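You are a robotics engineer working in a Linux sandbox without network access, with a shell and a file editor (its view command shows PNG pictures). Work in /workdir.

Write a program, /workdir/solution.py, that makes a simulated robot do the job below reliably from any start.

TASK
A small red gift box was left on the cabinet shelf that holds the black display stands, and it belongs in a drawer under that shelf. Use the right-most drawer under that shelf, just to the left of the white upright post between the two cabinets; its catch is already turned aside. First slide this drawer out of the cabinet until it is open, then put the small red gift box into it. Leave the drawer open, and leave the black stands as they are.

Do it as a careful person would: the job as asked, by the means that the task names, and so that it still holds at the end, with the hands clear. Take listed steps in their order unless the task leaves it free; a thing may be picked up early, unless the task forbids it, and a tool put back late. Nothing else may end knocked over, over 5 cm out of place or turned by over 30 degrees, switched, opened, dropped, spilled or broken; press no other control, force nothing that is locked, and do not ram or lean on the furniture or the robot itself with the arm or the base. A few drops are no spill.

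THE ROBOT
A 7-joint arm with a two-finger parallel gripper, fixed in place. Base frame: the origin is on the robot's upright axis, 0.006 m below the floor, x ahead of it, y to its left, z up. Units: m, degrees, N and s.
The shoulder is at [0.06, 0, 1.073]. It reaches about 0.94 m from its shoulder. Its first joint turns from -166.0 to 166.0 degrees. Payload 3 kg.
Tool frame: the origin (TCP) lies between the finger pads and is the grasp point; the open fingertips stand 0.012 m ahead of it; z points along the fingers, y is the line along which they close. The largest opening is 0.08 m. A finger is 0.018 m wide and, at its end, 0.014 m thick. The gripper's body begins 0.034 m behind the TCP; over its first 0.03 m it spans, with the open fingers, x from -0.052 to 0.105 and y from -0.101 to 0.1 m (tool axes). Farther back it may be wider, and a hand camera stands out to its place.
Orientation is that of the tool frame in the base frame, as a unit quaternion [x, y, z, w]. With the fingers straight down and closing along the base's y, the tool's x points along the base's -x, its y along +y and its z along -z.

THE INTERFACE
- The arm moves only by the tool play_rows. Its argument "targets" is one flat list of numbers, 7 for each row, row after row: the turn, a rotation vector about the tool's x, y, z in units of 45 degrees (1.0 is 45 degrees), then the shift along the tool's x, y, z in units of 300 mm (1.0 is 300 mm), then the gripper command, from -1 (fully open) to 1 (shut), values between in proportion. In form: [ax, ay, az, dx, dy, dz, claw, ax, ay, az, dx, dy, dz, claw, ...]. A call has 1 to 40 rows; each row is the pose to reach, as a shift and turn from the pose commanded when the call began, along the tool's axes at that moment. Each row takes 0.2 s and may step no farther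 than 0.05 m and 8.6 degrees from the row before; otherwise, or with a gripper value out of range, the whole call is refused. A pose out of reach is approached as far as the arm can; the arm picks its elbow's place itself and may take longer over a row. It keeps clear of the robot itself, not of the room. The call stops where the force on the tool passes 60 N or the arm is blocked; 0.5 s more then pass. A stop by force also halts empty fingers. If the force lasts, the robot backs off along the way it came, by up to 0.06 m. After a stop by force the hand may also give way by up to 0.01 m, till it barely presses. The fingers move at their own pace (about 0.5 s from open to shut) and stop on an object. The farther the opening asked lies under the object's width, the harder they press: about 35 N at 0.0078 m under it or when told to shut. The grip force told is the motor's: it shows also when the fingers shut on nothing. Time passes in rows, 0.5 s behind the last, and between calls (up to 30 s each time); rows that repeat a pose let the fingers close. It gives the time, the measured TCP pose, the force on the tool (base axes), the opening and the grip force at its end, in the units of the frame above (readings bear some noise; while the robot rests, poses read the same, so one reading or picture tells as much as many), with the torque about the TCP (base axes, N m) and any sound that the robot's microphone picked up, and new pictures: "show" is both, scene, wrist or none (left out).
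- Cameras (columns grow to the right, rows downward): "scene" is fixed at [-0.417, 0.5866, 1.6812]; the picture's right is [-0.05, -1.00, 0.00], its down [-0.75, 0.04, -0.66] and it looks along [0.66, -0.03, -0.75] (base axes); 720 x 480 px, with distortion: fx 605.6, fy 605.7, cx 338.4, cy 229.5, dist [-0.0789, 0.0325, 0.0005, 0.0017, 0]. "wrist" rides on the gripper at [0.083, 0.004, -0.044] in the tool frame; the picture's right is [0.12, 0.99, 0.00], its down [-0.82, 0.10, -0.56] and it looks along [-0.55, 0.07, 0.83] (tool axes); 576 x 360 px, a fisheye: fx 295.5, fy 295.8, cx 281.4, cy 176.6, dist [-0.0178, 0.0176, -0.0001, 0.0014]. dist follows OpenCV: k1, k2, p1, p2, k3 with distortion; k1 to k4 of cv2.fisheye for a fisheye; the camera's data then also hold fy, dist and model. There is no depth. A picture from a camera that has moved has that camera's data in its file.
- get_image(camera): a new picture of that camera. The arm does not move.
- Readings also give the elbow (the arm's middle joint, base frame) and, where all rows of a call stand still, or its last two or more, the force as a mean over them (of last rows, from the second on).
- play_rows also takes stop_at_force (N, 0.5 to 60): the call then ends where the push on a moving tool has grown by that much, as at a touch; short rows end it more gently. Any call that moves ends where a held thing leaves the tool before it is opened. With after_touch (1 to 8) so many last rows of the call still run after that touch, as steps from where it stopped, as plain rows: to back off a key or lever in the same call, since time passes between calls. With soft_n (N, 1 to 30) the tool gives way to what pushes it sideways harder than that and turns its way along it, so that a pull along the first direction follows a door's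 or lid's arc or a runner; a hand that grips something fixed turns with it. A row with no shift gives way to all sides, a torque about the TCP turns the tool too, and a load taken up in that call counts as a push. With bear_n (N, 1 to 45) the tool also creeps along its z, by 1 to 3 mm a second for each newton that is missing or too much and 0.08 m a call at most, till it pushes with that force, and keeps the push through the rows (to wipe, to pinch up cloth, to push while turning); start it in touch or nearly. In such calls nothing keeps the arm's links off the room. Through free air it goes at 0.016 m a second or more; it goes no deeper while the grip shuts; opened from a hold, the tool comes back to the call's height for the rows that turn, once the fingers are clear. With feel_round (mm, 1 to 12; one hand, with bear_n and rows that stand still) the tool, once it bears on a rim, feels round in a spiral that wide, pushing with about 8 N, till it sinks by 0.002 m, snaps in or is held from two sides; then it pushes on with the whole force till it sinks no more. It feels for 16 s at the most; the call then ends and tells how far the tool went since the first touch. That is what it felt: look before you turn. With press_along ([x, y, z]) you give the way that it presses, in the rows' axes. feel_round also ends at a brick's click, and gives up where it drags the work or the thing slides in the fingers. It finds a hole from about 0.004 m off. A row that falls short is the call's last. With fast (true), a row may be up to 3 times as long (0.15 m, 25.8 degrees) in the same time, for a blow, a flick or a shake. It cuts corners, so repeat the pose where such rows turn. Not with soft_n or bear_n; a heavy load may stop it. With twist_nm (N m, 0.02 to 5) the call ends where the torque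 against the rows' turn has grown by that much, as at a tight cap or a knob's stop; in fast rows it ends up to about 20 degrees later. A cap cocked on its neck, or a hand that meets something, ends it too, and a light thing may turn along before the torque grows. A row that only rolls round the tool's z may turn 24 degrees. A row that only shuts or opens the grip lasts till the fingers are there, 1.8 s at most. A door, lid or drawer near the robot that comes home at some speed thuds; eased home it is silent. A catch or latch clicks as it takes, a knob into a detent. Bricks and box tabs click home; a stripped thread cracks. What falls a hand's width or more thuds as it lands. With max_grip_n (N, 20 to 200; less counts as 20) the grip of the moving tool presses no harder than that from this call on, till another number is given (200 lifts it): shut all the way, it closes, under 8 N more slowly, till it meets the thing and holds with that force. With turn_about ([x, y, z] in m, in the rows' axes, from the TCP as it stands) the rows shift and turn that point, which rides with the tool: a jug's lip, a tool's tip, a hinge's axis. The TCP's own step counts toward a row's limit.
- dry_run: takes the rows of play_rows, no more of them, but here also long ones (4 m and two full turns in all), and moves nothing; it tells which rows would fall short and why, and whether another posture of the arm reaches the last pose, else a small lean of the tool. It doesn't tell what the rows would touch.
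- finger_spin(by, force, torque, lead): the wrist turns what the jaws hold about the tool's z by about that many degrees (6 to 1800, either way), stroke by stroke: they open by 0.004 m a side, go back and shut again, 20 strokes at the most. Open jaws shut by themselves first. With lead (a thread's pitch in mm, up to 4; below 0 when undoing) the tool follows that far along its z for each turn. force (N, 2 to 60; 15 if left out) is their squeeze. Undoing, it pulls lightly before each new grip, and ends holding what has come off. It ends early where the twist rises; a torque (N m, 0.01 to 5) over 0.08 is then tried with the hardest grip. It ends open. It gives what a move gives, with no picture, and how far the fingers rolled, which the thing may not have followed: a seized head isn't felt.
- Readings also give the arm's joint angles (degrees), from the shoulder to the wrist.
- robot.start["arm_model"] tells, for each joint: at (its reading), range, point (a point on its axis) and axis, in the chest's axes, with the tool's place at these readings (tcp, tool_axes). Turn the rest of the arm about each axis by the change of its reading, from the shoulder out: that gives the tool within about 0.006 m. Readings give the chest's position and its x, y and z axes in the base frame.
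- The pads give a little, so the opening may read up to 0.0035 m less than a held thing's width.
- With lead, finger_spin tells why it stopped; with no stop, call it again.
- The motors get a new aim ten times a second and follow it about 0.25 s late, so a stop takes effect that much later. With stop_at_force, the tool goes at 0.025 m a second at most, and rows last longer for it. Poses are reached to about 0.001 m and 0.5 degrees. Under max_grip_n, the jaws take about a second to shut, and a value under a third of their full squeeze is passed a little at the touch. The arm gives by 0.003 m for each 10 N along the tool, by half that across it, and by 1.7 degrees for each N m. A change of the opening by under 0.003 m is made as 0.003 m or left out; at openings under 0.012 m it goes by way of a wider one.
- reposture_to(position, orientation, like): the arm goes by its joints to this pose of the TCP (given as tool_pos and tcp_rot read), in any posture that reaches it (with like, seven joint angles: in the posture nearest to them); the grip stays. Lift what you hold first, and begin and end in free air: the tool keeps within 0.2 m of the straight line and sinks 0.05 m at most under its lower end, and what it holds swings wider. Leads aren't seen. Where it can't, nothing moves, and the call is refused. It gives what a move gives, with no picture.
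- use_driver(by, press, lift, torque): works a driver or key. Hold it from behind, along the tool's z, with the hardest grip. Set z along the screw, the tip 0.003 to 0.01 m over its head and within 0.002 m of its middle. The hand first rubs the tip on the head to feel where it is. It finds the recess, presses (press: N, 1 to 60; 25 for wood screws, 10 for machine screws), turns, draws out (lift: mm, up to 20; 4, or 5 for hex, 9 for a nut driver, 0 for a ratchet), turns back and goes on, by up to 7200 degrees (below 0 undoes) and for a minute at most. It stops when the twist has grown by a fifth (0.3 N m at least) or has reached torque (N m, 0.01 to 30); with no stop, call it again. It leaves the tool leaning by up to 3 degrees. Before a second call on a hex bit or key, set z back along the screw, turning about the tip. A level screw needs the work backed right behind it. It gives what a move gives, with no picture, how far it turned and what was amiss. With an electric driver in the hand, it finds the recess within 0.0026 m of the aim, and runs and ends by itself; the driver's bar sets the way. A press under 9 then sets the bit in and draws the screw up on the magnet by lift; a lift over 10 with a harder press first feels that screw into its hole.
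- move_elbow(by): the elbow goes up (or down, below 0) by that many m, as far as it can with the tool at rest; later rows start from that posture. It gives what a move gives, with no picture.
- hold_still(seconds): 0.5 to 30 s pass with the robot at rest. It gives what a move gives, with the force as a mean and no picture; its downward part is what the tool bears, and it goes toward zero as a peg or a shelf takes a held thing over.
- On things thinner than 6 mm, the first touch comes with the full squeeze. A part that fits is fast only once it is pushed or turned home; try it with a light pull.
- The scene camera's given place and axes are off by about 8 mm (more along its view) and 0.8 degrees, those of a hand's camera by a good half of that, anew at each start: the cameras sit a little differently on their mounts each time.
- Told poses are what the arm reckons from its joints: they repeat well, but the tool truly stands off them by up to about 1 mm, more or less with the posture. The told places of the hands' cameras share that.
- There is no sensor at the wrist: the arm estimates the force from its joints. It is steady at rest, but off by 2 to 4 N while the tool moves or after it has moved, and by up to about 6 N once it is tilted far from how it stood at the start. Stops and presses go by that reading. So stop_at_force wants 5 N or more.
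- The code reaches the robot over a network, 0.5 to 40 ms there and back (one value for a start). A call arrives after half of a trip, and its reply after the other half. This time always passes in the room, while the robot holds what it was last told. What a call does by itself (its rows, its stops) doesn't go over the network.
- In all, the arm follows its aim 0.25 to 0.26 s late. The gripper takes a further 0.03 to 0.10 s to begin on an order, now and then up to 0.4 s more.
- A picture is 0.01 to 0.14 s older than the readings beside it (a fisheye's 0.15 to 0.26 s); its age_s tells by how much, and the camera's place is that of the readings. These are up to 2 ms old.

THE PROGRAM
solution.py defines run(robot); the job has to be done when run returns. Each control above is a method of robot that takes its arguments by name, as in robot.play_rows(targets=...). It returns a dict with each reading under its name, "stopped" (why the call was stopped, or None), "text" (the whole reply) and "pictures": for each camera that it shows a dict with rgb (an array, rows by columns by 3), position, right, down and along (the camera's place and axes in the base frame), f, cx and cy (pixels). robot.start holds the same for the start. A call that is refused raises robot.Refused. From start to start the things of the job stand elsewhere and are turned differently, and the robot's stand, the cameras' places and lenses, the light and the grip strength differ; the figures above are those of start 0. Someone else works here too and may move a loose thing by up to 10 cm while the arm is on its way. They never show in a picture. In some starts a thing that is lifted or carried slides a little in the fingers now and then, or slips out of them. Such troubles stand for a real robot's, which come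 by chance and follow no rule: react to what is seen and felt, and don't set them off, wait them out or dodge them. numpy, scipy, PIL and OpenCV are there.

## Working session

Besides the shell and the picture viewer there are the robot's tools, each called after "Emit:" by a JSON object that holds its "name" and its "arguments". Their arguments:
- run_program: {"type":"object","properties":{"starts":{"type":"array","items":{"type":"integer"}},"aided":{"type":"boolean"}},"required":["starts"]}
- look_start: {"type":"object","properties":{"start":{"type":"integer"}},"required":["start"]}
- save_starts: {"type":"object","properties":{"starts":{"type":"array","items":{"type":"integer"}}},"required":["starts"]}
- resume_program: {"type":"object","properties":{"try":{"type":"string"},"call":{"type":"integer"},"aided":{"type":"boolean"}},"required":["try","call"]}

Start 0 reads:
clock: 0.0
tool_pos: [0.2671, 0.3092, 1.1921]
tcp_rot: [0.0, 1.0, 0.0, 0.0]
ft_force: [0.0, 0.0, 0.0]
torque: [0.0, 0.0, 0.0]
finger_gap: 0.0801
gripper_force: 0.0
joint angles: [65.0, -34.3, -6.8, 133.5, -3.9, 80.7, 60.0]
elbow: [0.0219, -0.1041, 1.3798]
chest position: [-0.0001, 0.0001, 1.073]
chest axes: [[1.0, 0.0002, 0.0], [-0.0002, 1.0, 0.0], [0.0, 0.0, 1.0]]
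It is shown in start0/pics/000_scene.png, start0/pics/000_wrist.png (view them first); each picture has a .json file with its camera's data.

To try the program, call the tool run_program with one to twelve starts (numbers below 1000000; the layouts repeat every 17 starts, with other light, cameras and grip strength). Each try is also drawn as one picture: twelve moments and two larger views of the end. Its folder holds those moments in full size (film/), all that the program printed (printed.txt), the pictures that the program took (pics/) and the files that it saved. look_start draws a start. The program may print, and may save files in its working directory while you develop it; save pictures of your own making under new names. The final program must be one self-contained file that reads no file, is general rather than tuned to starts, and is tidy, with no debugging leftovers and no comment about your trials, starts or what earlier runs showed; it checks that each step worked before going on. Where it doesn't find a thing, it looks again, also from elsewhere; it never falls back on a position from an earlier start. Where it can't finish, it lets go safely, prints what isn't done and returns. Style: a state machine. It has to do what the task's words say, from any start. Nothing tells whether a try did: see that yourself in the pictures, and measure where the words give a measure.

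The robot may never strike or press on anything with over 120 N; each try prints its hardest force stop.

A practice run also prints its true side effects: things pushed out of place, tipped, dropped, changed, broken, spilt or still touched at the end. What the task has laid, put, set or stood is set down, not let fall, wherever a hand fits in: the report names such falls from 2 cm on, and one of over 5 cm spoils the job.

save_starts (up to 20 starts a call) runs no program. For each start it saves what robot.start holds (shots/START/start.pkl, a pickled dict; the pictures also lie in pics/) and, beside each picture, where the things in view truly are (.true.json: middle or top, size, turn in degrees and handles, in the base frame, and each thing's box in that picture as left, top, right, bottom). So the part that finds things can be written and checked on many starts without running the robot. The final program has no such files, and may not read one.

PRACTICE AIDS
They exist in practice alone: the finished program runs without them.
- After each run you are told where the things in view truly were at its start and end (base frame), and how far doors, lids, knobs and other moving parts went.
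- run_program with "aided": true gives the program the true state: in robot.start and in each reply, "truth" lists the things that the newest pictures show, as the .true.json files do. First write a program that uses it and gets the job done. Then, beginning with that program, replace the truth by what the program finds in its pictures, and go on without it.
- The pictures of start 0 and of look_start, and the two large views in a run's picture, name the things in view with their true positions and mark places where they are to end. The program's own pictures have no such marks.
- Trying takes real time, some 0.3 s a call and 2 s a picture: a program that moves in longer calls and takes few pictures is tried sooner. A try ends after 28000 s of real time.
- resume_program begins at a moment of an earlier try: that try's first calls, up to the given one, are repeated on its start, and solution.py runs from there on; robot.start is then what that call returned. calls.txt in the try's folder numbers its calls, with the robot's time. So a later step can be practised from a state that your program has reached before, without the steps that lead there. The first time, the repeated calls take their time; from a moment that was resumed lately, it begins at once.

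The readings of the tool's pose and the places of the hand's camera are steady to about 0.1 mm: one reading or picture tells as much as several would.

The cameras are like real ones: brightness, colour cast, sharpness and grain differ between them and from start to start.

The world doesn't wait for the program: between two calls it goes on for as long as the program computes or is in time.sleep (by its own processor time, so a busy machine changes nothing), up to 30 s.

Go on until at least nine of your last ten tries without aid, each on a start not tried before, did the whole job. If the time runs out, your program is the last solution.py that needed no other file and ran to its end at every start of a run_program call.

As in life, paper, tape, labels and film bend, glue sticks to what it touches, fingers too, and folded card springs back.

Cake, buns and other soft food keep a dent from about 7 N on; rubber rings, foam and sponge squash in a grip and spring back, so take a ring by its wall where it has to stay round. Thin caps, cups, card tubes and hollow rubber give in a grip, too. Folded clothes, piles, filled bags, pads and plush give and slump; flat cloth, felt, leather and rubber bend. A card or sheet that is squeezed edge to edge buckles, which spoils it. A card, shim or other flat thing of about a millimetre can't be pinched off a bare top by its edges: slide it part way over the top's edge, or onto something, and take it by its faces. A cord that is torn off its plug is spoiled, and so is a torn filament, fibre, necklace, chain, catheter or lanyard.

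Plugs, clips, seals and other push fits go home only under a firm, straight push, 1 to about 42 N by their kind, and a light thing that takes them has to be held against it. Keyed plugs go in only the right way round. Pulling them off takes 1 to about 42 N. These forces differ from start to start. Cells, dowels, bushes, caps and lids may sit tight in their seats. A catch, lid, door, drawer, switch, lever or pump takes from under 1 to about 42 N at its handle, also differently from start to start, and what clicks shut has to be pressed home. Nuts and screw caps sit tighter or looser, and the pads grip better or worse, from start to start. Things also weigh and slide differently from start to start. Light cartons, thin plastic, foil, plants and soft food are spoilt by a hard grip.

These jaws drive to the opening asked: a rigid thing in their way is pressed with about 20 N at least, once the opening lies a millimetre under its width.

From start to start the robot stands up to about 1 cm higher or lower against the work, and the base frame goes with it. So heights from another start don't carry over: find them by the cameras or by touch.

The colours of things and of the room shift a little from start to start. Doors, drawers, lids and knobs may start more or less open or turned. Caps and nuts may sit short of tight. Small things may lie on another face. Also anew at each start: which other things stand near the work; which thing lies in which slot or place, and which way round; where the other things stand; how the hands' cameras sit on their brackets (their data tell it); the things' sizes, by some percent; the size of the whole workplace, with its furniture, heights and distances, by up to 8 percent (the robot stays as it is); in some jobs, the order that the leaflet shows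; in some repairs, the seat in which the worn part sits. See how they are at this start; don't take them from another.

```bash
cd /workdir; ls -laR . | head -50; cat start0/pics/*.json; nproc; python3 -c "import cv2, scipy, numpy; print(cv2.__version__, scipy.__version__, numpy.__version__)"
```

```text
.:
total 16
drwxr-xr-x  4 agent agent 4096 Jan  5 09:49 .
drwxr-xr-x 22 root  root  4096 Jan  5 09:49 ..
drwxr-xr-x  2 agent agent 4096 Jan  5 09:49 pics
drwxr-xr-x  3 agent agent 4096 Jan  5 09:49 start0

./pics:
total 8
drwxr-xr-x 2 agent agent 4096 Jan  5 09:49 .
drwxr-xr-x 4 agent agent 4096 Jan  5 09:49 ..

./start0:
total 12
drwxr-xr-x 3 agent agent 4096 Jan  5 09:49 .
drwxr-xr-x 4 agent agent 4096 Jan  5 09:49 ..
drwxr-xr-x 2 agent agent 4096 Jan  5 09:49 pics

./start0/pics:
total 876
drwxr-xr-x 2 agent agent   4096 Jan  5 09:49 .
drwxr-xr-x 3 agent agent   4096 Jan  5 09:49 ..
-rw-r--r-- 1 agent agent    277 Jan  1  1970 000_scene.json
-rw-r--r-- 1 agent agent 555277 Jan  1  1970 000_scene.png
-rw-r--r-- 1 agent agent    274 Jan  1  1970 000_wrist.json
-rw-r--r-- 1 agent agent 323240 Jan  1  1970 000_wrist.png
{"position": [-0.417, 0.5866, 1.6812], "right": [-0.0516, -0.9987, 0.0], "down": [-0.7472, 0.0386, -0.6635], "along": [0.6626, -0.0343, -0.7482], "f": 605.6, "cx": 338.4, "cy": 229.5, "fy": 605.7, "dist": [-0.0789, 0.0325, 0.0005, 0.0017, 0], "model": "radial", "age_s": 0.047}{"position": [0.1842, 0.3125, 1.2364], "right": [-0.1194, 0.9928, 0.0058], "down": [0.8239, 0.0959, 0.5586], "along": [0.554, 0.0716, -0.8294], "f": 295.5, "cx": 281.4, "cy": 176.6, "fy": 295.8, "dist": [-0.0178, 0.0176, -0.0001, 0.0014], "model": "fisheye", "age_s": 0.211}2
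4.12.0 1.16.1 2.3.5
```

View /workdir/start0/pics/000_scene.png

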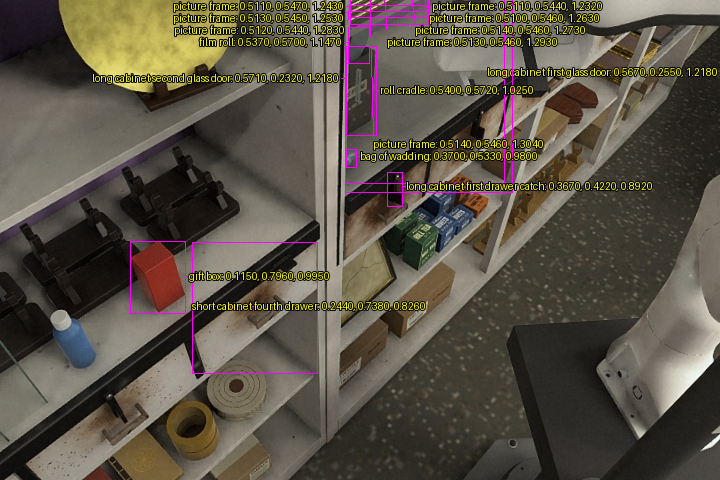

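View /workdir/start0/pics/000_wrist.png

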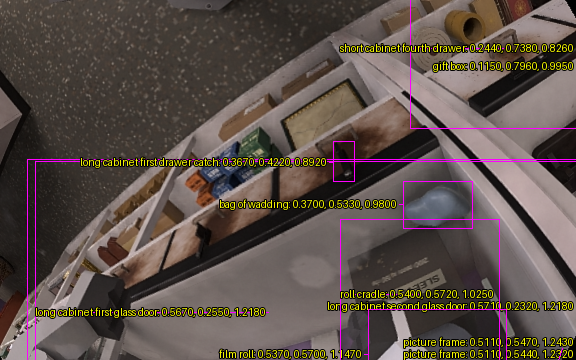

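Emit:
{"name": "save_starts", "arguments": {"starts": [0,1,2,3,4,5,6,7,8,9,10,11,12,13,14,15,16]}}

```text
shots/0: start.pkl, pics/000_scene.true.json, pics/000_wrist.true.json
shots/1: start.pkl, pics/000_scene.true.json, pics/000_wrist.true.json
shots/2: start.pkl, pics/000_scene.true.json, pics/000_wrist.true.json
shots/3: start.pkl, pics/000_scene.true.json, pics/000_wrist.true.json
shots/4: start.pkl, pics/000_scene.true.json, pics/000_wrist.true.json
shots/5: start.pkl, pics/000_scene.true.json, pics/000_wrist.true.json
shots/6: start.pkl, pics/000_scene.true.json, pics/000_wrist.true.json
shots/7: start.pkl, pics/000_scene.true.json, pics/000_wrist.true.json
shots/8: start.pkl, pics/000_scene.true.json, pics/000_wrist.true.json
shots/9: start.pkl, pics/000_scene.true.json, pics/000_wrist.true.json
shots/10: start.pkl, pics/000_scene.true.json, pics/000_wrist.true.json
shots/11: start.pkl, pics/000_scene.true.json, pics/000_wrist.true.json
shots/12: start.pkl, pics/000_scene.true.json, pics/000_wrist.true.json
shots/13: start.pkl, pics/000_scene.true.json, pics/000_wrist.true.json
shots/14: start.pkl, pics/000_scene.true.json, pics/000_wrist.true.json
shots/15: start.pkl, pics/000_scene.true.json, pics/000_wrist.true.json
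shots/16: start.pkl, pics/000_scene.true.json, pics/000_wrist.true.json
```

```bash
cd /workdir; ls shots/0 shots/0/pics; cat shots/0/pics/000_scene.true.json; echo; python3 -c "
import pickle
d=pickle.load(open('shots/0/start.pkl','rb'))
for k,v in d.items():
    if k=='pictures':
        for c,p in v.items():
            print(c,{a:(b if a!='rgb' else b.shape) for a,b in p.items()})
    else: print(k,v)
"
```

```text
shots/0:
pics
start.pkl

shots/0/pics:
000_scene.json
000_scene.png
000_scene.true.json
000_wrist.json
000_wrist.png
000_wrist.true.json
{"time_s": 0.0, "things": [{"name": "short cabinet fourth drawer", "centre": [0.244, 0.738, 0.826], "handles": [[0.146, 0.65, 0.842]], "moves": "slides", "axis": [-0.74, -0.67, 0.0], "now": 0.0, "shut_open": [0.0, 0.232], "box": [192, 242, 317, 373]}, {"name": "gift box", "centre": [0.115, 0.796, 0.995], "size": [0.037, 0.046, 0.093], "yaw": 40.0, "tilt": 0, "foot_top_z": [0.949, 1.042], "box": [130, 241, 185, 313]}, {"name": "long cabinet first glass door", "centre": [0.567, 0.255, 1.218], "handles": [[0.335, 0.499, 1.148]], "moves": "slides", "axis": [0.67, -0.74, 0.0], "now": -0.0, "shut_open": [0.0, 0.724], "box": [345, -33, 504, 183]}, {"name": "long cabinet second glass door", "centre": [0.571, 0.232, 1.218], "handles": [[0.8, -0.032, 1.148]], "moves": "slides", "axis": [-0.67, 0.74, 0.0], "now": 0.7334, "shut_open": [0.0, 0.733], "box": [345, -33, 512, 192]}, {"name": "bag of wadding", "centre": [0.37, 0.533, 0.98], "corners": [[0.355, 0.569, 0.992], [0.334, 0.517, 1.001], [0.389, 0.497, 0.97], [0.413, 0.539, 0.961]], "top_z": 1.011, "box": [346, 149, 356, 167]}, {"name": "long cabinet first drawer catch", "centre": [0.367, 0.422, 0.892], "handles": [[0.359, 0.415, 0.885]], "moves": "turns", "axis": [-0.74, -0.67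, 0.0], "pivot": [0.367, 0.422, 0.93], "now": -0.0, "shut_open": [0.0, 90.0], "box": [387, 172, 402, 206]}, {"name": "picture frame", "centre": [0.511, 0.544, 1.232], "size": [0.223, 0.251, 0.01], "yaw": -47.0, "tilt": 0, "foot_top_z": [1.227, 1.238], "box": [350, -23, 428, 24]}, {"name": "picture frame", "centre": [0.511, 0.547, 1.243], "size": [0.223, 0.251, 0.01], "yaw": -48.0, "tilt": 0, "foot_top_z": [1.237, 1.248], "box": [350, -28, 427, 17]}, {"name": "picture frame", "centre": [0.51, 0.546, 1.263], "size": [0.223, 0.251, 0.01], "yaw": -47.0, "tilt": 0, "foot_top_z": [1.258, 1.268], "box": [350, -33, 425, 5]}, {"name": "picture frame", "centre": [0.513, 0.545, 1.253], "size": [0.223, 0.251, 0.01], "yaw": -48.0, "tilt": 0, "foot_top_z": [1.248, 1.258], "box": [350, -33, 429, 11]}, {"name": "picture frame", "centre": [0.514, 0.546, 1.273], "size": [0.223, 0.251, 0.01], "yaw": -48.0, "tilt": 0, "foot_top_z": [1.268, 1.278], "box": [351, -33, 411, -4]}, {"name": "picture frame", "centre": [0.512, 0.544, 1.283], "size": [0.223, 0.251, 0.01], "yaw": -48.0, "tilt": 0, "foot_top_z": [1.278, 1.288], "box": [351, -33, 399, -9]}, {"name": "picture frame", "centre": [0.513, 0.546, 1.293], "size": [0.223, 0.251, 0.01], "yaw": -47.0, "tilt": 0, "foot_top_z": [1.288, 1.298], "box": [351, -33, 383, -17]}, {"name": "picture frame", "centre": [0.514, 0.546, 1.304], "size": [0.223, 0.251, 0.01], "yaw": -47.0, "tilt": 0, "foot_top_z": [1.298, 1.309], "box": [351, -33, 369, -25]}, {"name": "film roll", "centre": [0.537, 0.57, 1.147], "size": [0.115, 0.186, 0.115], "yaw": -50.0, "tilt": 0, "foot_top_z": [1.089, 1.204], "box": [348, 27, 369, 63]}, {"name": "roll cradle", "centre": [0.54, 0.572, 1.025], "size": [0.139, 0.204, 0.153], "yaw": -50.0, "tilt": 0, "foot_top_z": [0.949, 1.102],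 "box": [346, 46, 376, 135]}]}
stopped None
text clock: 0.0
tool_pos: [0.2671, 0.3092, 1.1921]
tcp_rot: [0.0, 1.0, 0.0, 0.0]
ft_force: [0.0, 0.0, 0.0]
torque: [0.0, 0.0, 0.0]
finger_gap: 0.0801
gripper_force: 0.0
joint angles: [65.0, -34.3, -6.8, 133.5, -3.9, 80.7, 60.0]
elbow: [0.0219, -0.1041, 1.3798]
chest position: [-0.0001, 0.0001, 1.073]
chest axes: [[1.0, 0.0002, 0.0], [-0.0002, 1.0, 0.0], [0.0, 0.0, 1.0]]
clock 0.0
tool_pos [0.2671, 0.3092, 1.1921]
tcp_rot [0.0, 1.0, 0.0, 0.0]
ft_force [0.0, 0.0, 0.0]
torque [0.0, 0.0, 0.0]
finger_gap 0.0801
gripper_force 0.0
joint angles [65.0, -34.3, -6.8, 133.5, -3.9, 80.7, 60.0]
elbow [0.0219, -0.1041, 1.3798]
chest position [-0.0001, 0.0001, 1.073]
chest axes [[1.0, 0.0002, 0.0], [-0.0002, 1.0, 0.0], [0.0, 0.0, 1.0]]
scene {'position': array([-0.417 ,  0.5866,  1.6812]), 'right': array([-0.0516, -0.9987,  0.    ]), 'down': array([-0.7472,  0.0386, -0.6635]), 'along': array([ 0.6626, -0.0343, -0.7482]), 'f': 605.6, 'cx': 338.4, 'cy': 229.5, 'fy': 605.7, 'dist': array([-0.0789,  0.0325,  0.0005,  0.0017,  0.    ]), 'model': 'radial', 'age_s': 0.047, 'rgb': (480, 720, 3)}
wrist {'position': array([0.1842, 0.3125, 1.2364]), 'right': array([-0.1194,  0.9928,  0.0058]), 'down': array([0.8239, 0.0959, 0.5586]), 'along': array([ 0.554 ,  0.0716, -0.8294]), 'f': 295.5, 'cx': 281.4, 'cy': 176.6, 'fy': 295.8, 'dist': array([-0.0178,  0.0176, -0.0001,  0.0014]), 'model': 'fisheye', 'age_s': 0.211, 'rgb': (360, 576, 3)}
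arm_model {'at': [65.0, -34.26, -6.79, 133.45, -3.87, 80.65, 60.02], 'range': [[-164.0, 164.0], [-99.0, 99.0], [-164.0, 164.0], [6.0, 174.0], [-164.0, 164.0], [-33.0, 179.0], [-209.0, 119.0]], 'point': [[0.06, 0.0, 0.0], [0.06, 0.0, 0.0], [-0.0152, -0.1612, 0.2612], [0.0223, -0.104, 0.3073], [0.2232, 0.233, 0.326], [0.2232, 0.233, 0.326], [0.2672, 0.3092, 0.219]], 'axis': [[0.0, 0.0, 1.0], [-0.9063, 0.4227, 0.0], [-0.2379, -0.5102, 0.8265], [-0.8586, 0.5083, 0.0666], [0.4932, 0.8545, -0.1627], [-0.8661, 0.4999, -0.0001], [-0.0001, -0.0003, -1.0]], 'slides': [False, False, False, False, False, False, False], 'tcp': [0.2672, 0.3091, 0.119], 'tool_axes': [[-1.0, 0.0002, 0.0001], [0.0002, 1.0, -0.0003], [-0.0001, -0.0003, -1.0]]}
```

```bash
cd /workdir; mkdir -p dev; cat > dev/mont.py <<'E'
import pickle,numpy as np,cv2,sys
def load(s): return pickle.load(open(f'/workdir/shots/{s}/start.pkl','rb'))
for g in range(3):
    ims=[]
    for s in range(g*6,g*6+6):
        if s>16: ims.append(np.zeros((480,720,3),np.uint8)); continue
        im=np.array(load(s)['pictures']['scene']['rgb'],np.uint8)[:,:,::-1].copy()
        cv2.putText(im,str(s),(5,25),0,0.8,(0,255,0),2); ims.append(im)
    cv2.imwrite(f'dev/m{g}.png',np.vstack([np.hstack(ims[i:i+2]) for i in (0,2,4)]))
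E
python3 dev/mont.py
```

```text
(no output)
```

View /workdir/dev/m0.png

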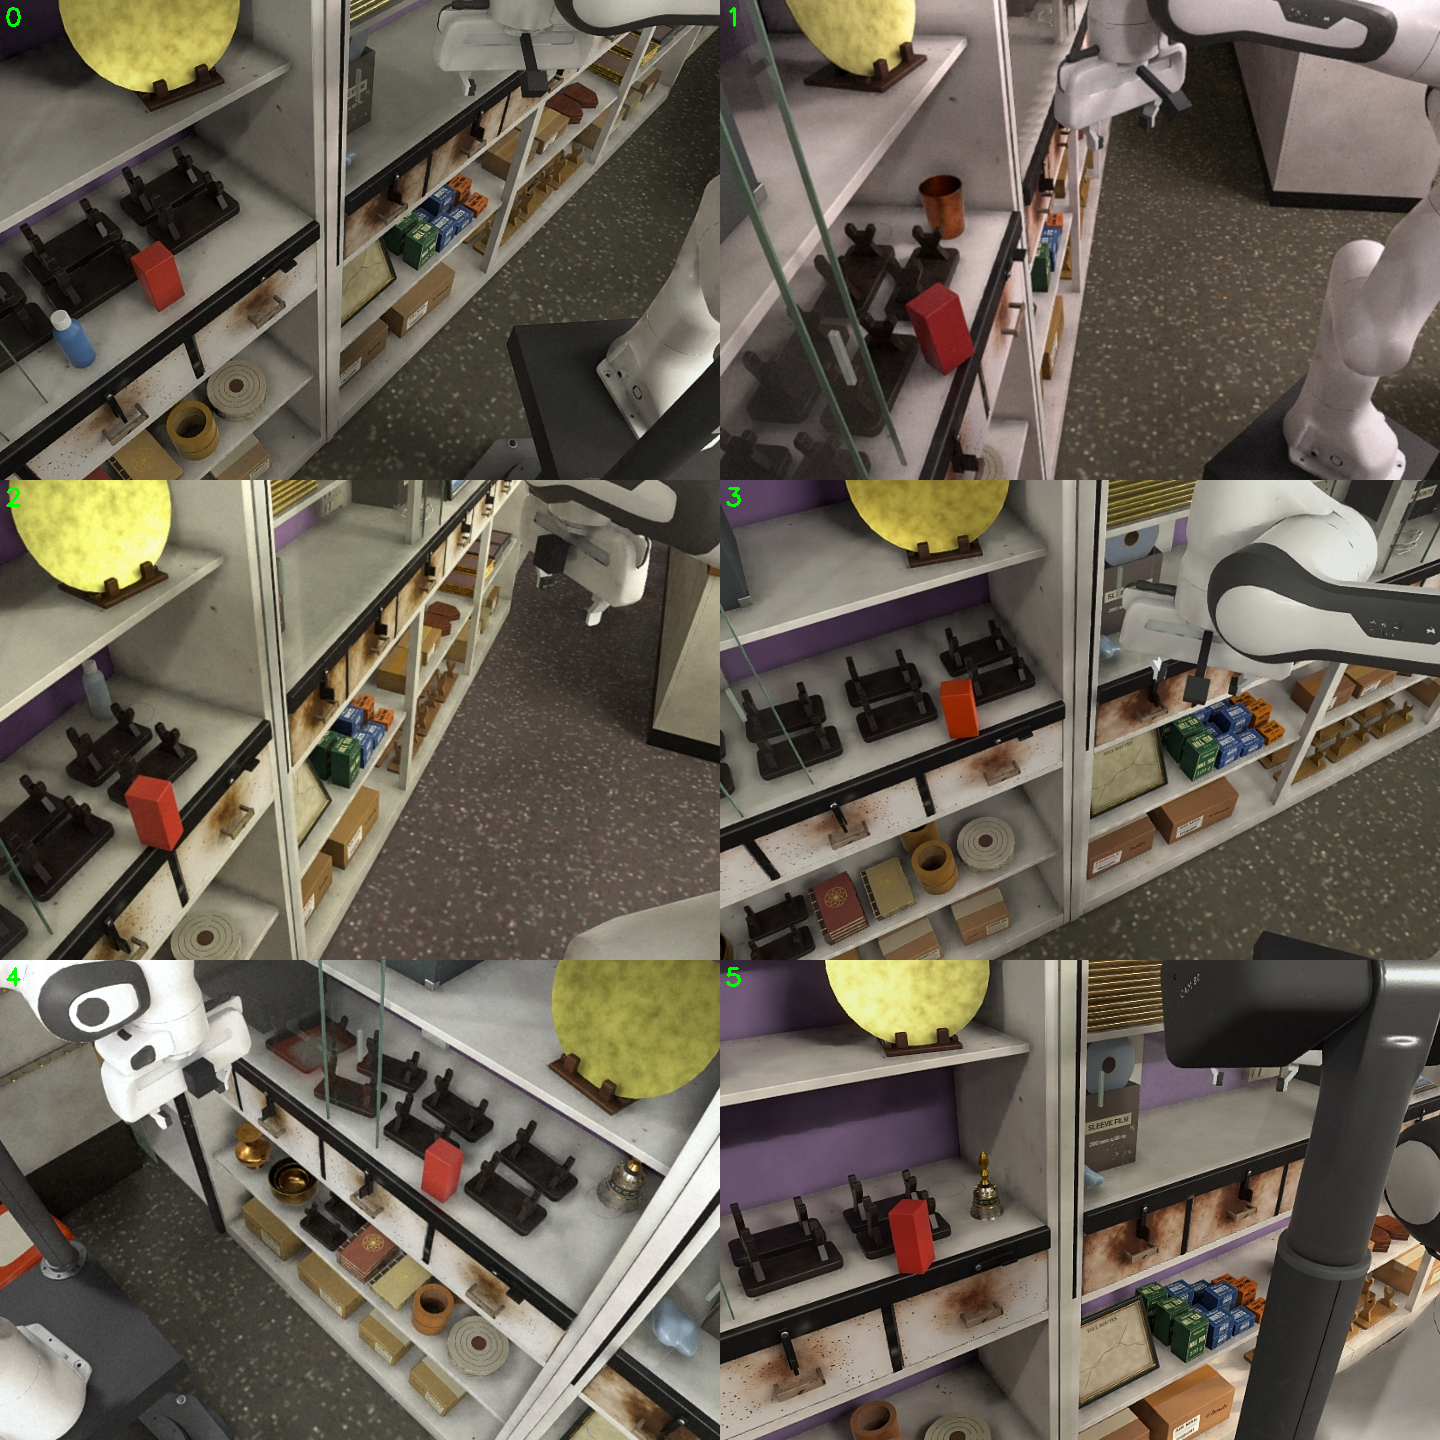

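View /workdir/dev/m1.png

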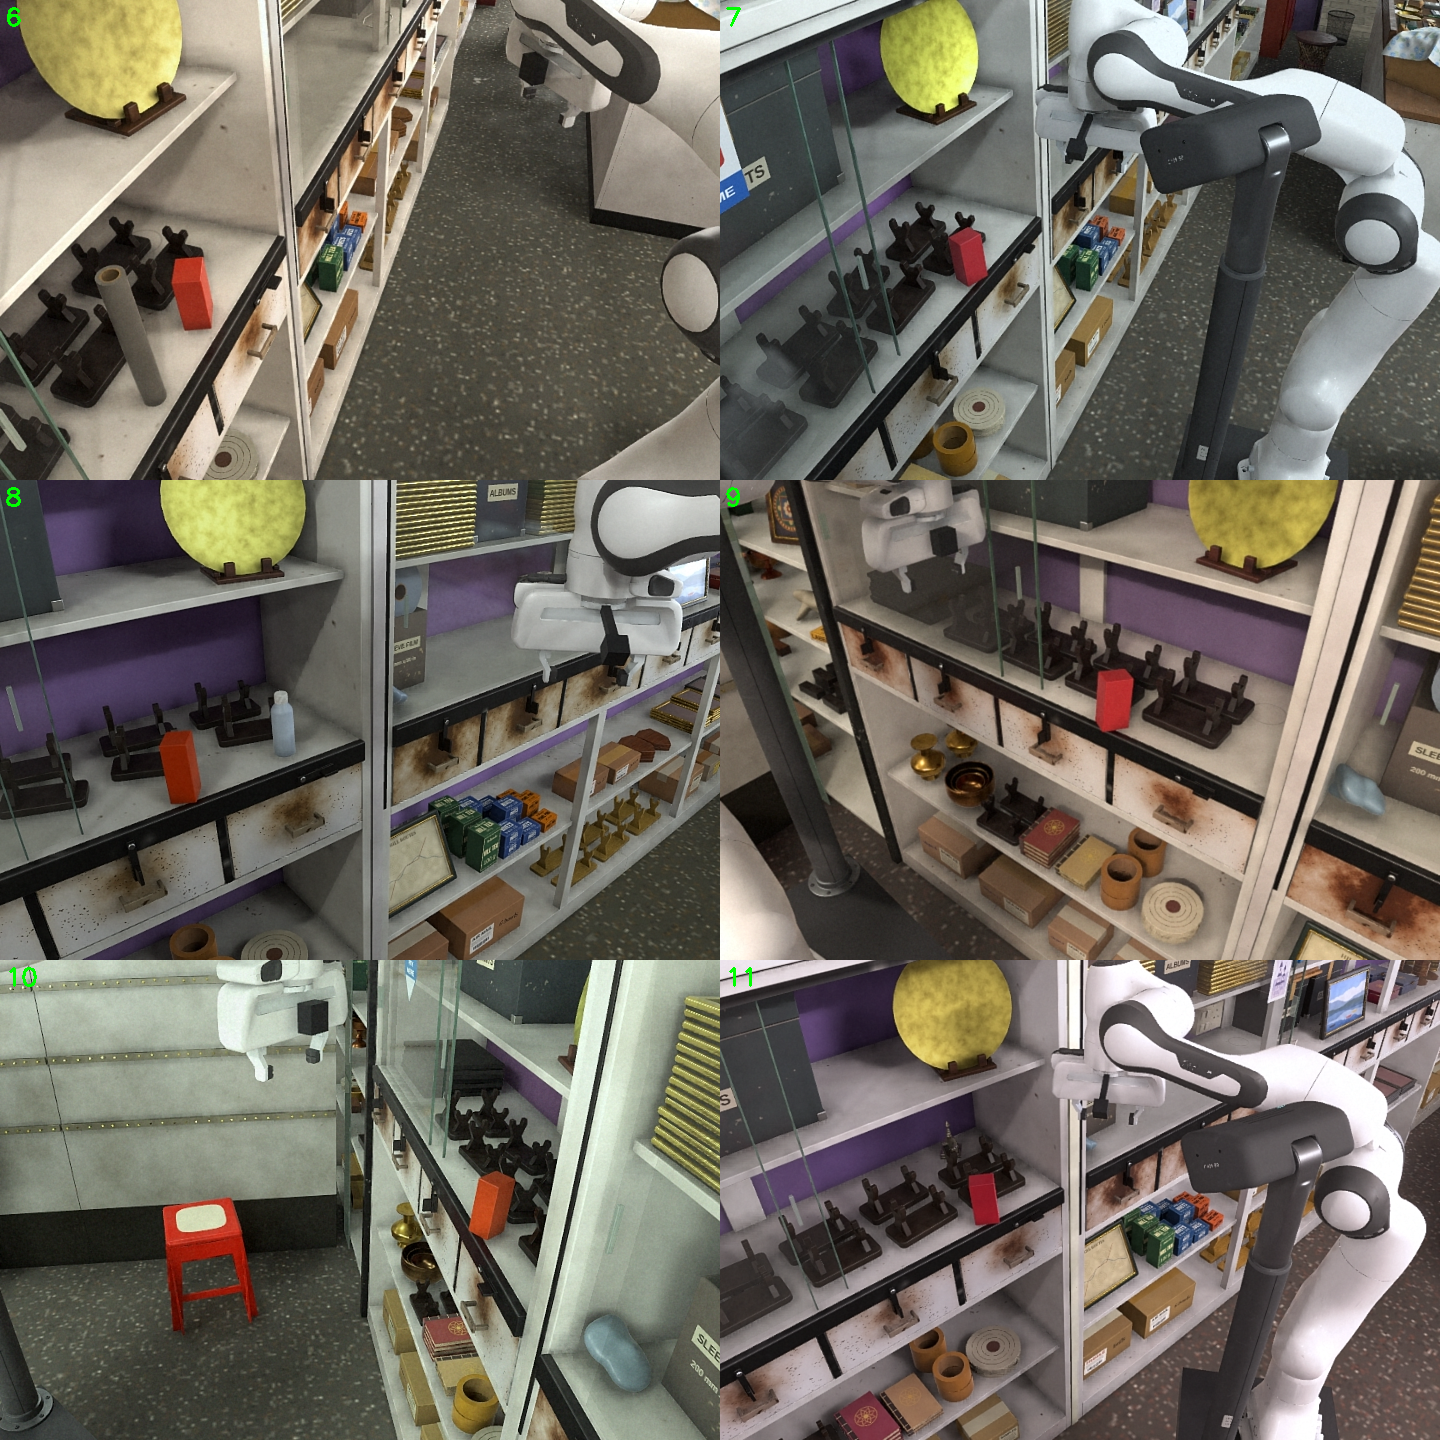

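View /workdir/dev/m2.png

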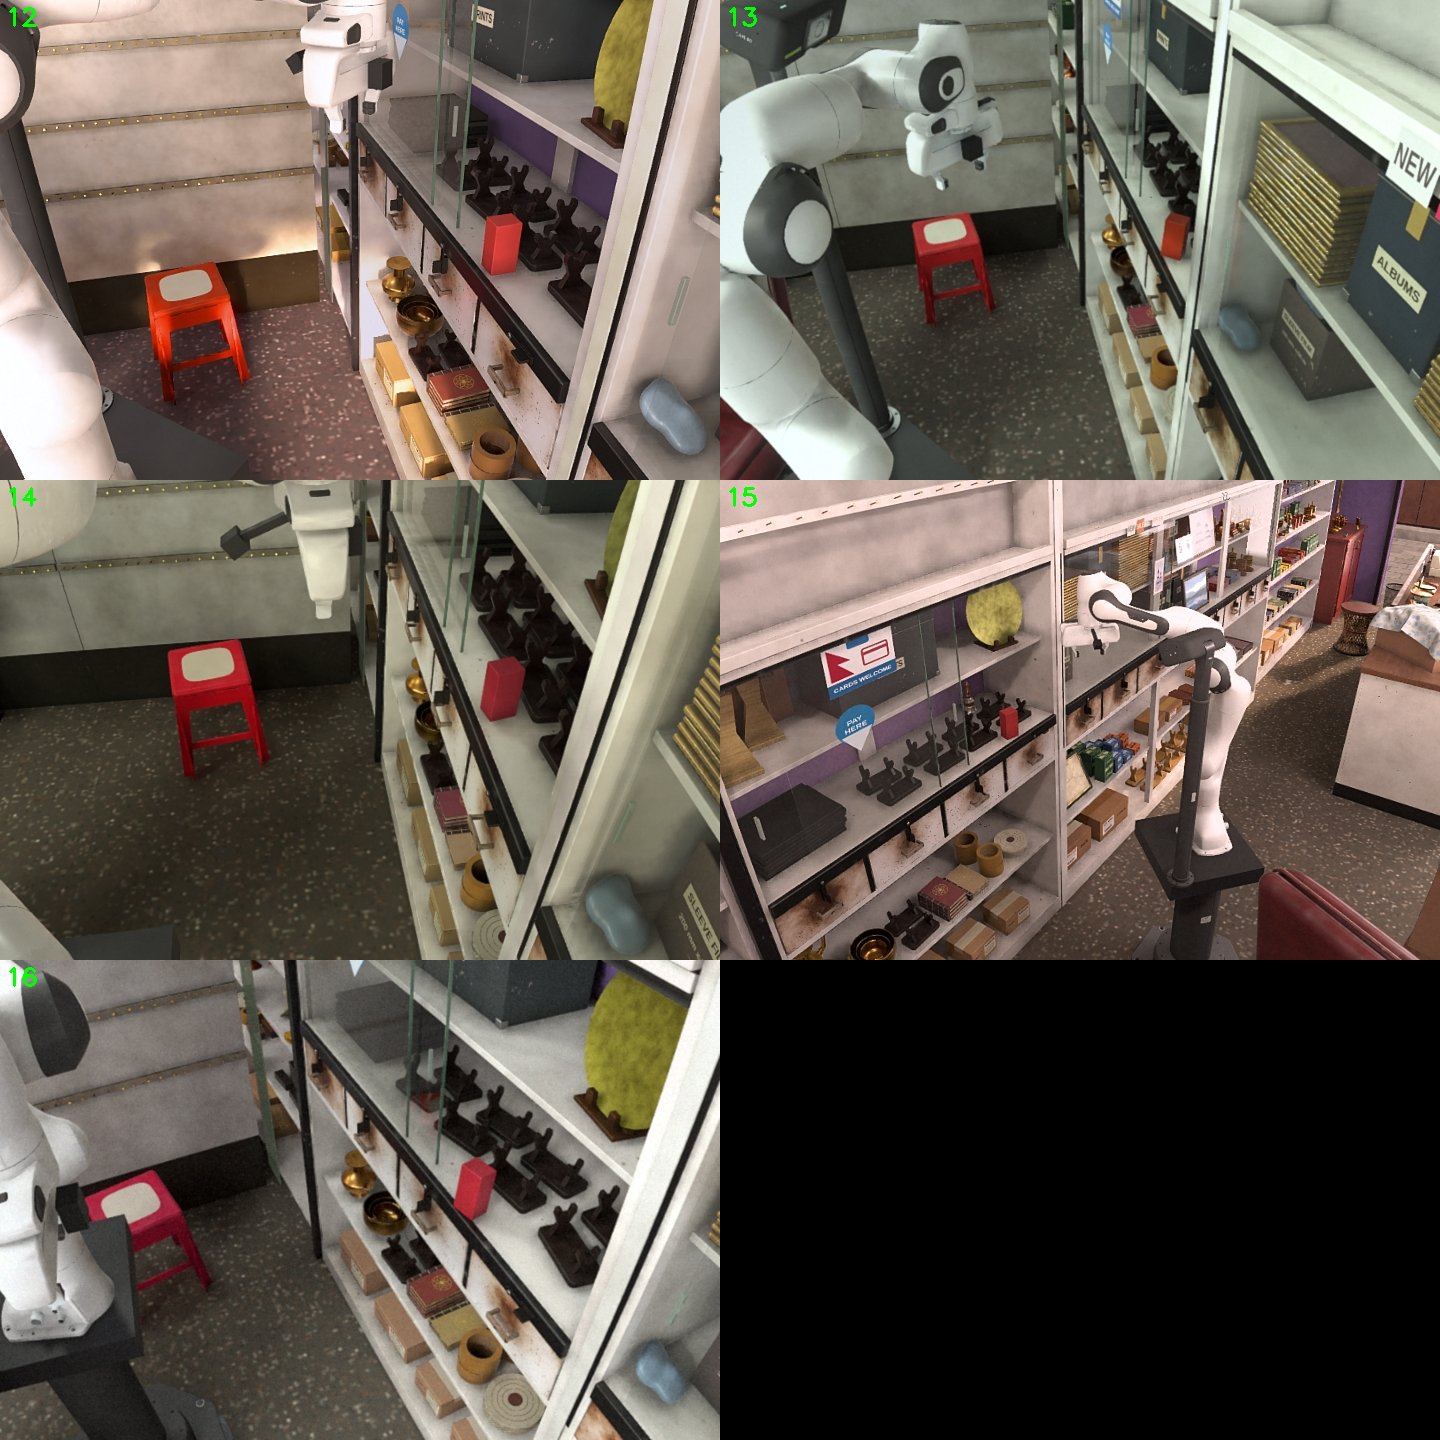

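```bash
cd /workdir; cat > dev/stats.py <<'E'
import pickle,numpy as np,json,sys,glob,os
np.set_printoptions(precision=3,suppress=True,linewidth=200)
ss=sorted(int(os.path.basename(p)) for p in glob.glob('/workdir/shots/*'))
for s in ss:
    d=pickle.load(open(f'/workdir/shots/{s}/start.pkl','rb'))
    T=json.load(open(f'/workdir/shots/{s}/pics/000_scene.true.json'))['things']+json.load(open(f'/workdir/shots/{s}/pics/000_wrist.true.json'))['things']
    N={t['name']:t for t in T}
    dr=N.get('short cabinet fourth drawer'); b=N.get('gift box')
    if dr is None or b is None: print(s,'missing',dr,b); continue
    n=np.array(dr['axis']); n/=np.linalg.norm(n); h=np.array(dr['handles'][0]); r=np.cross([0,0,1],n)
    M=np.array([r,n,[0,0,1]])
    yaw=np.degrees(np.arctan2(-n[1],-n[0]))
    print(s,'h',h,'inyaw %.0f'%yaw,'now',dr['now'],dr['shut_open'][1],'box',M@(b['centre']-h),b['size'],'%.0f'%((b['yaw']-yaw+90)%180-90),b['tilt'],'shelf %.3f'%(b['foot_top_z'][0]-h[2]),'sh',M@(np.array(d['chest position'])+[.06,0,0]-h),'tcp',M@(d['tool_pos']-h),'cam',M@(d['pictures']['scene']['position']-h))
    if len(sys.argv)>1: print('     ',d['tool_pos'],d['tcp_rot'],d['joint angles'],d['chest position'],[k for k in N if 'long' not in k and k not in('picture frame','film roll','roll cradle','bag of wadding','gift box','short cabinet fourth drawer')])
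E
python3 dev/stats.py 1
```

```text
0 h [0.146 0.65  0.842] inyaw 42 now 0.0 0.232 box [-0.129 -0.075  0.153] [0.037, 0.046, 0.093] -2 0 shelf 0.107 sh [0.424 0.5   0.231] tcp [0.334 0.139 0.35 ] cam [-0.331  0.46   0.839]
      [0.2671, 0.3092, 1.1921] [0.0, 1.0, 0.0, 0.0] [65.0, -34.3, -6.8, 133.5, -3.9, 80.7, 60.0] [-0.0001, 0.0001, 1.073] []
1 h [0.489 0.366 0.963] inyaw 44 now 0.0 0.27 box [-0.209 -0.051  0.181] [0.043, 0.054, 0.108] -35 4 shelf 0.124 sh [-0.033  0.563  0.11 ] tcp [-0.009  0.171  0.379] cam [-0.752  0.204  0.753]
      [0.3597, 0.2541, 1.3423] [0.0, 1.0, 0.001, 0.0] [34.7, -24.6, 3.9, 103.5, 1.7, 101.0, 38.6] [0.0001, 0.0001, 1.0731] ['short cabinet fourth drawer catch', 'plate easel', 'display stand', 'copper tumbler', 'brass wall plate']
2 h [ 0.396 -0.532  0.857] inyaw -46 now 0.0 0.24 box [-0.152 -0.02   0.162] [0.038, 0.048, 0.096] -80 0 shelf 0.114 sh [-0.125  0.617  0.216] tcp [0.211 0.397 0.399] cam [-0.543  0.439  0.756]
      [-0.0313, -0.3914, 1.2559] [0.0, 1.0, 0.0, 0.0] [-98.3, -27.5, -3.6, 119.1, -1.7, 88.3, -101.5] [-0.0001, -0.0001, 1.0731] []
3 h [0.268 0.696 0.838] inyaw 45 now 0.0 0.23 box [-0.043 -0.044  0.154] [0.037, 0.046, 0.092] -22 4 shelf 0.106 sh [0.35  0.637 0.235] tcp [0.198 0.207 0.328] cam [-0.195  0.598  0.827]
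      [0.2601, 0.4095, 1.1658] [0.0, 1.0, 0.0, 0.0] [64.3, -18.9, -0.3, 124.7, -0.1, 74.1, 64.1] [0.0, -0.0002, 1.073] ['short cabinet fourth drawer catch', 'display stand', 'plate easel', 'brass wall plate']
4 h [0.485 0.6   0.837] inyaw 88 now 0.0 0.233 box [-0.156 -0.055  0.154] [0.037, 0.047, 0.093] 4 0 shelf 0.107 sh [-0.4    0.617  0.236] tcp [-0.395  0.207  0.312] cam [0.185 0.445 0.853]
      [0.0817, 0.4092, 1.1495] [0.0, 1.0, 0.0, 0.0] [70.8, -27.8, 13.7, 134.1, 6.6, 73.1, 81.1] [0.0002, -0.0001, 1.073] ['short cabinet second glass door', 'short cabinet third drawer catch', 'display stand', 'short cabinet second drawer catch', 'short cabinet first glass door']
5 h [0.241 0.586 0.943] inyaw 49 now 0.0 0.259 box [-0.093 -0.039  0.174] [0.042, 0.052, 0.104] 48 5 shelf 0.119 sh [0.243 0.563 0.13 ] tcp [0.393 0.158 0.393] cam [-0.324  0.739  0.661]
      [0.4368, 0.2109, 1.3357] [0.0, 1.0, 0.0, 0.0] [24.5, -18.4, 3.6, 99.0, 1.2, 99.4, 28.1] [-0.0, -0.0, 1.0729] []
6 h [ 0.416 -0.524  0.935] inyaw -39 now 0.0 0.261 box [-0.075 -0.076  0.172] [0.042, 0.052, 0.104] 24 0 shelf 0.120 sh [-0.184  0.606  0.138] tcp [0.255 0.384 0.397] cam [-0.604  0.322  0.811]
      [-0.0427, -0.4815, 1.332] [0.0, 1.0, 0.0, 0.0] [-97.3, -7.9, -4.2, 88.9, -0.6, 99.1, -101.6] [0.0, -0.0001, 1.0729] []
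7 h [0.221 0.631 0.921] inyaw 85 now 0.0 0.258 box [-0.111 -0.051  0.172] [0.041, 0.052, 0.103] -20 4 shelf 0.119 sh [-0.11   0.642  0.152] tcp [-0.068  0.197  0.423] cam [-0.912  0.529  0.921]
      [0.1374, 0.44, 1.3439] [0.0, 1.0, 0.0, 0.0] [77.1, -15.3, 2.3, 94.7, 0.6, 100.5, 79.4] [0.0001, 0.0, 1.073] ['plate easel', 'brass wall plate', 'short cabinet fourth drawer catch', 'display stand']
8 h [0.383 0.621 0.843] inyaw 45 now 0.0 0.236 box [-0.177 -0.051  0.158] [0.038, 0.047, 0.094] 56 3 shelf 0.109 sh [0.215 0.666 0.23 ] tcp [0.233 0.316 0.315] cam [-0.415  0.698  0.607]
      [0.3213, 0.2336, 1.1579] [0.001, 1.0, 0.001, -0.001] [45.2, -38.2, -2.7, 141.3, -1.6, 76.9, 43.5] [0.0, 0.0, 1.073] ['short cabinet fourth drawer catch']
9 h [0.254 0.58  0.856] inyaw 94 now 0.0 0.24 box [-0.151 -0.042  0.16 ] [0.038, 0.048, 0.096] 56 4 shelf 0.110 sh [-0.234  0.565  0.217] tcp [-0.422  0.081  0.354] cam [0.281 0.613 0.679]
      [-0.1614, 0.4697, 1.2105] [-0.001, 1.0, -0.001, 0.001] [86.9, -8.6, 26.2, 106.7, 3.8, 81.2, 112.1] [0.0, 0.0002, 1.0731] ['short cabinet second glass door', 'display stand', 'short cabinet first glass door', 'short cabinet third drawer catch', 'print box', 'short cabinet second drawer catch']
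10 h [0.325 0.686 0.862] inyaw 46 now 0.0 0.237 box [-0.073 -0.045  0.158] [0.038, 0.047, 0.095] -55 4 shelf 0.109 sh [0.283 0.679 0.211] tcp [-0.062  0.263  0.402] cam [0.707 0.296 0.628]
      [0.0981, 0.5392, 1.2643] [-0.001, 1.0, 0.0, 0.0] [83.3, -2.7, 2.6, 93.2, 0.1, 89.4, 85.8] [-0.0001, -0.0, 1.073] ['plate easel', 'short cabinet fourth drawer catch', 'brass wall plate']
11 h [0.249 0.616 0.941] inyaw 52 now 0.0 0.261 box [-0.052 -0.05   0.174] [0.042, 0.052, 0.104] -33 4 shelf 0.120 sh [0.231 0.601 0.132] tcp [0.104 0.16  0.416] cam [-0.575  0.836  0.984]
      [0.2325, 0.4258, 1.3566] [0.0, 1.0, 0.0, 0.0] [64.8, -12.1, 2.6, 89.5, 0.6, 102.6, 67.5] [-0.0002, 0.0002, 1.0732] ['plate easel', 'short cabinet fourth drawer catch', 'brass wall plate', 'display stand']
12 h [0.488 0.453 0.858] inyaw 43 now 0.0 0.237 box [-0.151 -0.06   0.156] [0.038, 0.047, 0.095] -89 0 shelf 0.109 sh [0.04  0.622 0.215] tcp [-0.188  0.183  0.39 ] cam [0.613 0.378 0.658]
      [0.2256, 0.4659, 1.2478] [0.0, 1.0, 0.0, 0.0] [68.7, -11.5, 1.5, 105.5, 0.3, 86.1, 70.2] [0.0001, 0.0001, 1.0731] ['plate easel', 'brass wall plate', 'short cabinet third drawer catch', 'display stand', 'short cabinet fourth drawer catch']
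13 h [0.128 0.73  0.852] inyaw 50 now 0.0 0.234 box [-0.04  -0.055  0.156] [0.037, 0.047, 0.094] 53 3 shelf 0.108 sh [0.414 0.605 0.221] tcp [-0.041  0.382  0.362] cam [0.965 0.327 0.876]
      [-0.1477, 0.462, 1.2144] [-0.001, 1.0, 0.001, 0.0] [90.2, -10.8, 21.7, 108.8, 4.0, 81.3, 110.8] [-0.0, -0.0, 1.073] []
14 h [0.639 0.236 0.845] inyaw -3 now 0.0 0.236 box [-0.153 -0.066  0.156] [0.038, 0.047, 0.094] -79 0 shelf 0.109 sh [0.265 0.567 0.228] tcp [-0.098  0.217  0.388] cam [0.564 0.253 0.763]
      [0.4268, 0.3444, 1.2328] [0.0, 1.0, 0.0, 0.0] [42.6, -10.4, 0.5, 106.5, 0.1, 83.8, 43.1] [-0.0001, -0.0001, 1.0729] ['plate easel', 'brass wall plate', 'short cabinet fourth drawer catch', 'short cabinet third drawer catch']
15 h [0.365 0.543 0.939] inyaw 41 now 0.0 0.261 box [-0.075 -0.065  0.172] [0.042, 0.052, 0.104] -15 0 shelf 0.120 sh [0.21  0.586 0.134] tcp [0.126 0.149 0.428] cam [-1.482  1.196  1.246]
      [0.3355, 0.3499, 1.3674] [-0.001, 1.0, 0.001, 0.001] [49.2, -13.7, 2.1, 89.5, 0.5, 104.1, 51.2] [-0.0001, 0.0, 1.0732] ['plate easel', 'brass wall plate', 'short cabinet fourth drawer catch', 'display stand']
16 h [ 0.761 -0.387  0.837] inyaw 6 now 0.0 0.233 box [-0.17  -0.043  0.155] [0.037, 0.047, 0.093] 13 5 shelf 0.107 sh [-0.462  0.654  0.236] tcp [-0.065  0.569  0.385] cam [0.459 0.438 0.861]
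      [0.1886, -0.3848, 1.2225] [0.001, 1.0, -0.001, 0.0] [-68.7, -27.6, -2.2, 124.2, -1.0, 83.4, -70.5] [-0.0001, 0.0, 1.0731] []
```

Emit:
{"name": "save_starts", "arguments": {"starts": [17,18,19,20,21,22,23,24,25,26,27,28,29,30,31,32,33,34,35,36]}}

```text
shots/17: start.pkl, pics/000_scene.true.json, pics/000_wrist.true.json
shots/18: start.pkl, pics/000_scene.true.json, pics/000_wrist.true.json
shots/19: start.pkl, pics/000_scene.true.json, pics/000_wrist.true.json
shots/20: start.pkl, pics/000_scene.true.json, pics/000_wrist.true.json
shots/21: start.pkl, pics/000_scene.true.json, pics/000_wrist.true.json
shots/22: start.pkl, pics/000_scene.true.json, pics/000_wrist.true.json
shots/23: start.pkl, pics/000_scene.true.json, pics/000_wrist.true.json
shots/24: start.pkl, pics/000_scene.true.json, pics/000_wrist.true.json
shots/25: start.pkl, pics/000_scene.true.json, pics/000_wrist.true.json
shots/26: start.pkl, pics/000_scene.true.json, pics/000_wrist.true.json
shots/27: start.pkl, pics/000_scene.true.json, pics/000_wrist.true.json
shots/28: start.pkl, pics/000_scene.true.json, pics/000_wrist.true.json
shots/29: start.pkl, pics/000_scene.true.json, pics/000_wrist.true.json
shots/30: start.pkl, pics/000_scene.true.json, pics/000_wrist.true.json
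shots/31: start.pkl, pics/000_scene.true.json, pics/000_wrist.true.json
shots/32: start.pkl, pics/000_scene.true.json, pics/000_wrist.true.json
shots/33: start.pkl, pics/000_scene.true.json, pics/000_wrist.true.json
shots/34: start.pkl, pics/000_scene.true.json, pics/000_wrist.true.json
shots/35: start.pkl, pics/000_scene.true.json, pics/000_wrist.true.json
shots/36: start.pkl, pics/000_scene.true.json, pics/000_wrist.true.json
```

Emit:
{"name": "save_starts", "arguments": {"starts": [37,38,39,40,41,42,43,44,45,46,47,48,49,50,51,52,53,54,55,56]}}

```text
shots/37: start.pkl, pics/000_scene.true.json, pics/000_wrist.true.json
shots/38: start.pkl, pics/000_scene.true.json, pics/000_wrist.true.json
shots/39: start.pkl, pics/000_scene.true.json, pics/000_wrist.true.json
shots/40: start.pkl, pics/000_scene.true.json, pics/000_wrist.true.json
shots/41: start.pkl, pics/000_scene.true.json, pics/000_wrist.true.json
shots/42: start.pkl, pics/000_scene.true.json, pics/000_wrist.true.json
shots/43: start.pkl, pics/000_scene.true.json, pics/000_wrist.true.json
shots/44: start.pkl, pics/000_scene.true.json, pics/000_wrist.true.json
shots/45: start.pkl, pics/000_scene.true.json, pics/000_wrist.true.json
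shots/46: start.pkl, pics/000_scene.true.json, pics/000_wrist.true.json
shots/47: start.pkl, pics/000_scene.true.json, pics/000_wrist.true.json
shots/48: start.pkl, pics/000_scene.true.json, pics/000_wrist.true.json
shots/49: start.pkl, pics/000_scene.true.json, pics/000_wrist.true.json
shots/50: start.pkl, pics/000_scene.true.json, pics/000_wrist.true.json
shots/51: start.pkl, pics/000_scene.true.json, pics/000_wrist.true.json
shots/52: start.pkl, pics/000_scene.true.json, pics/000_wrist.true.json
shots/53: start.pkl, pics/000_scene.true.json, pics/000_wrist.true.json
shots/54: start.pkl, pics/000_scene.true.json, pics/000_wrist.true.json
shots/55: start.pkl, pics/000_scene.true.json, pics/000_wrist.true.json
shots/56: start.pkl, pics/000_scene.true.json, pics/000_wrist.true.json
```

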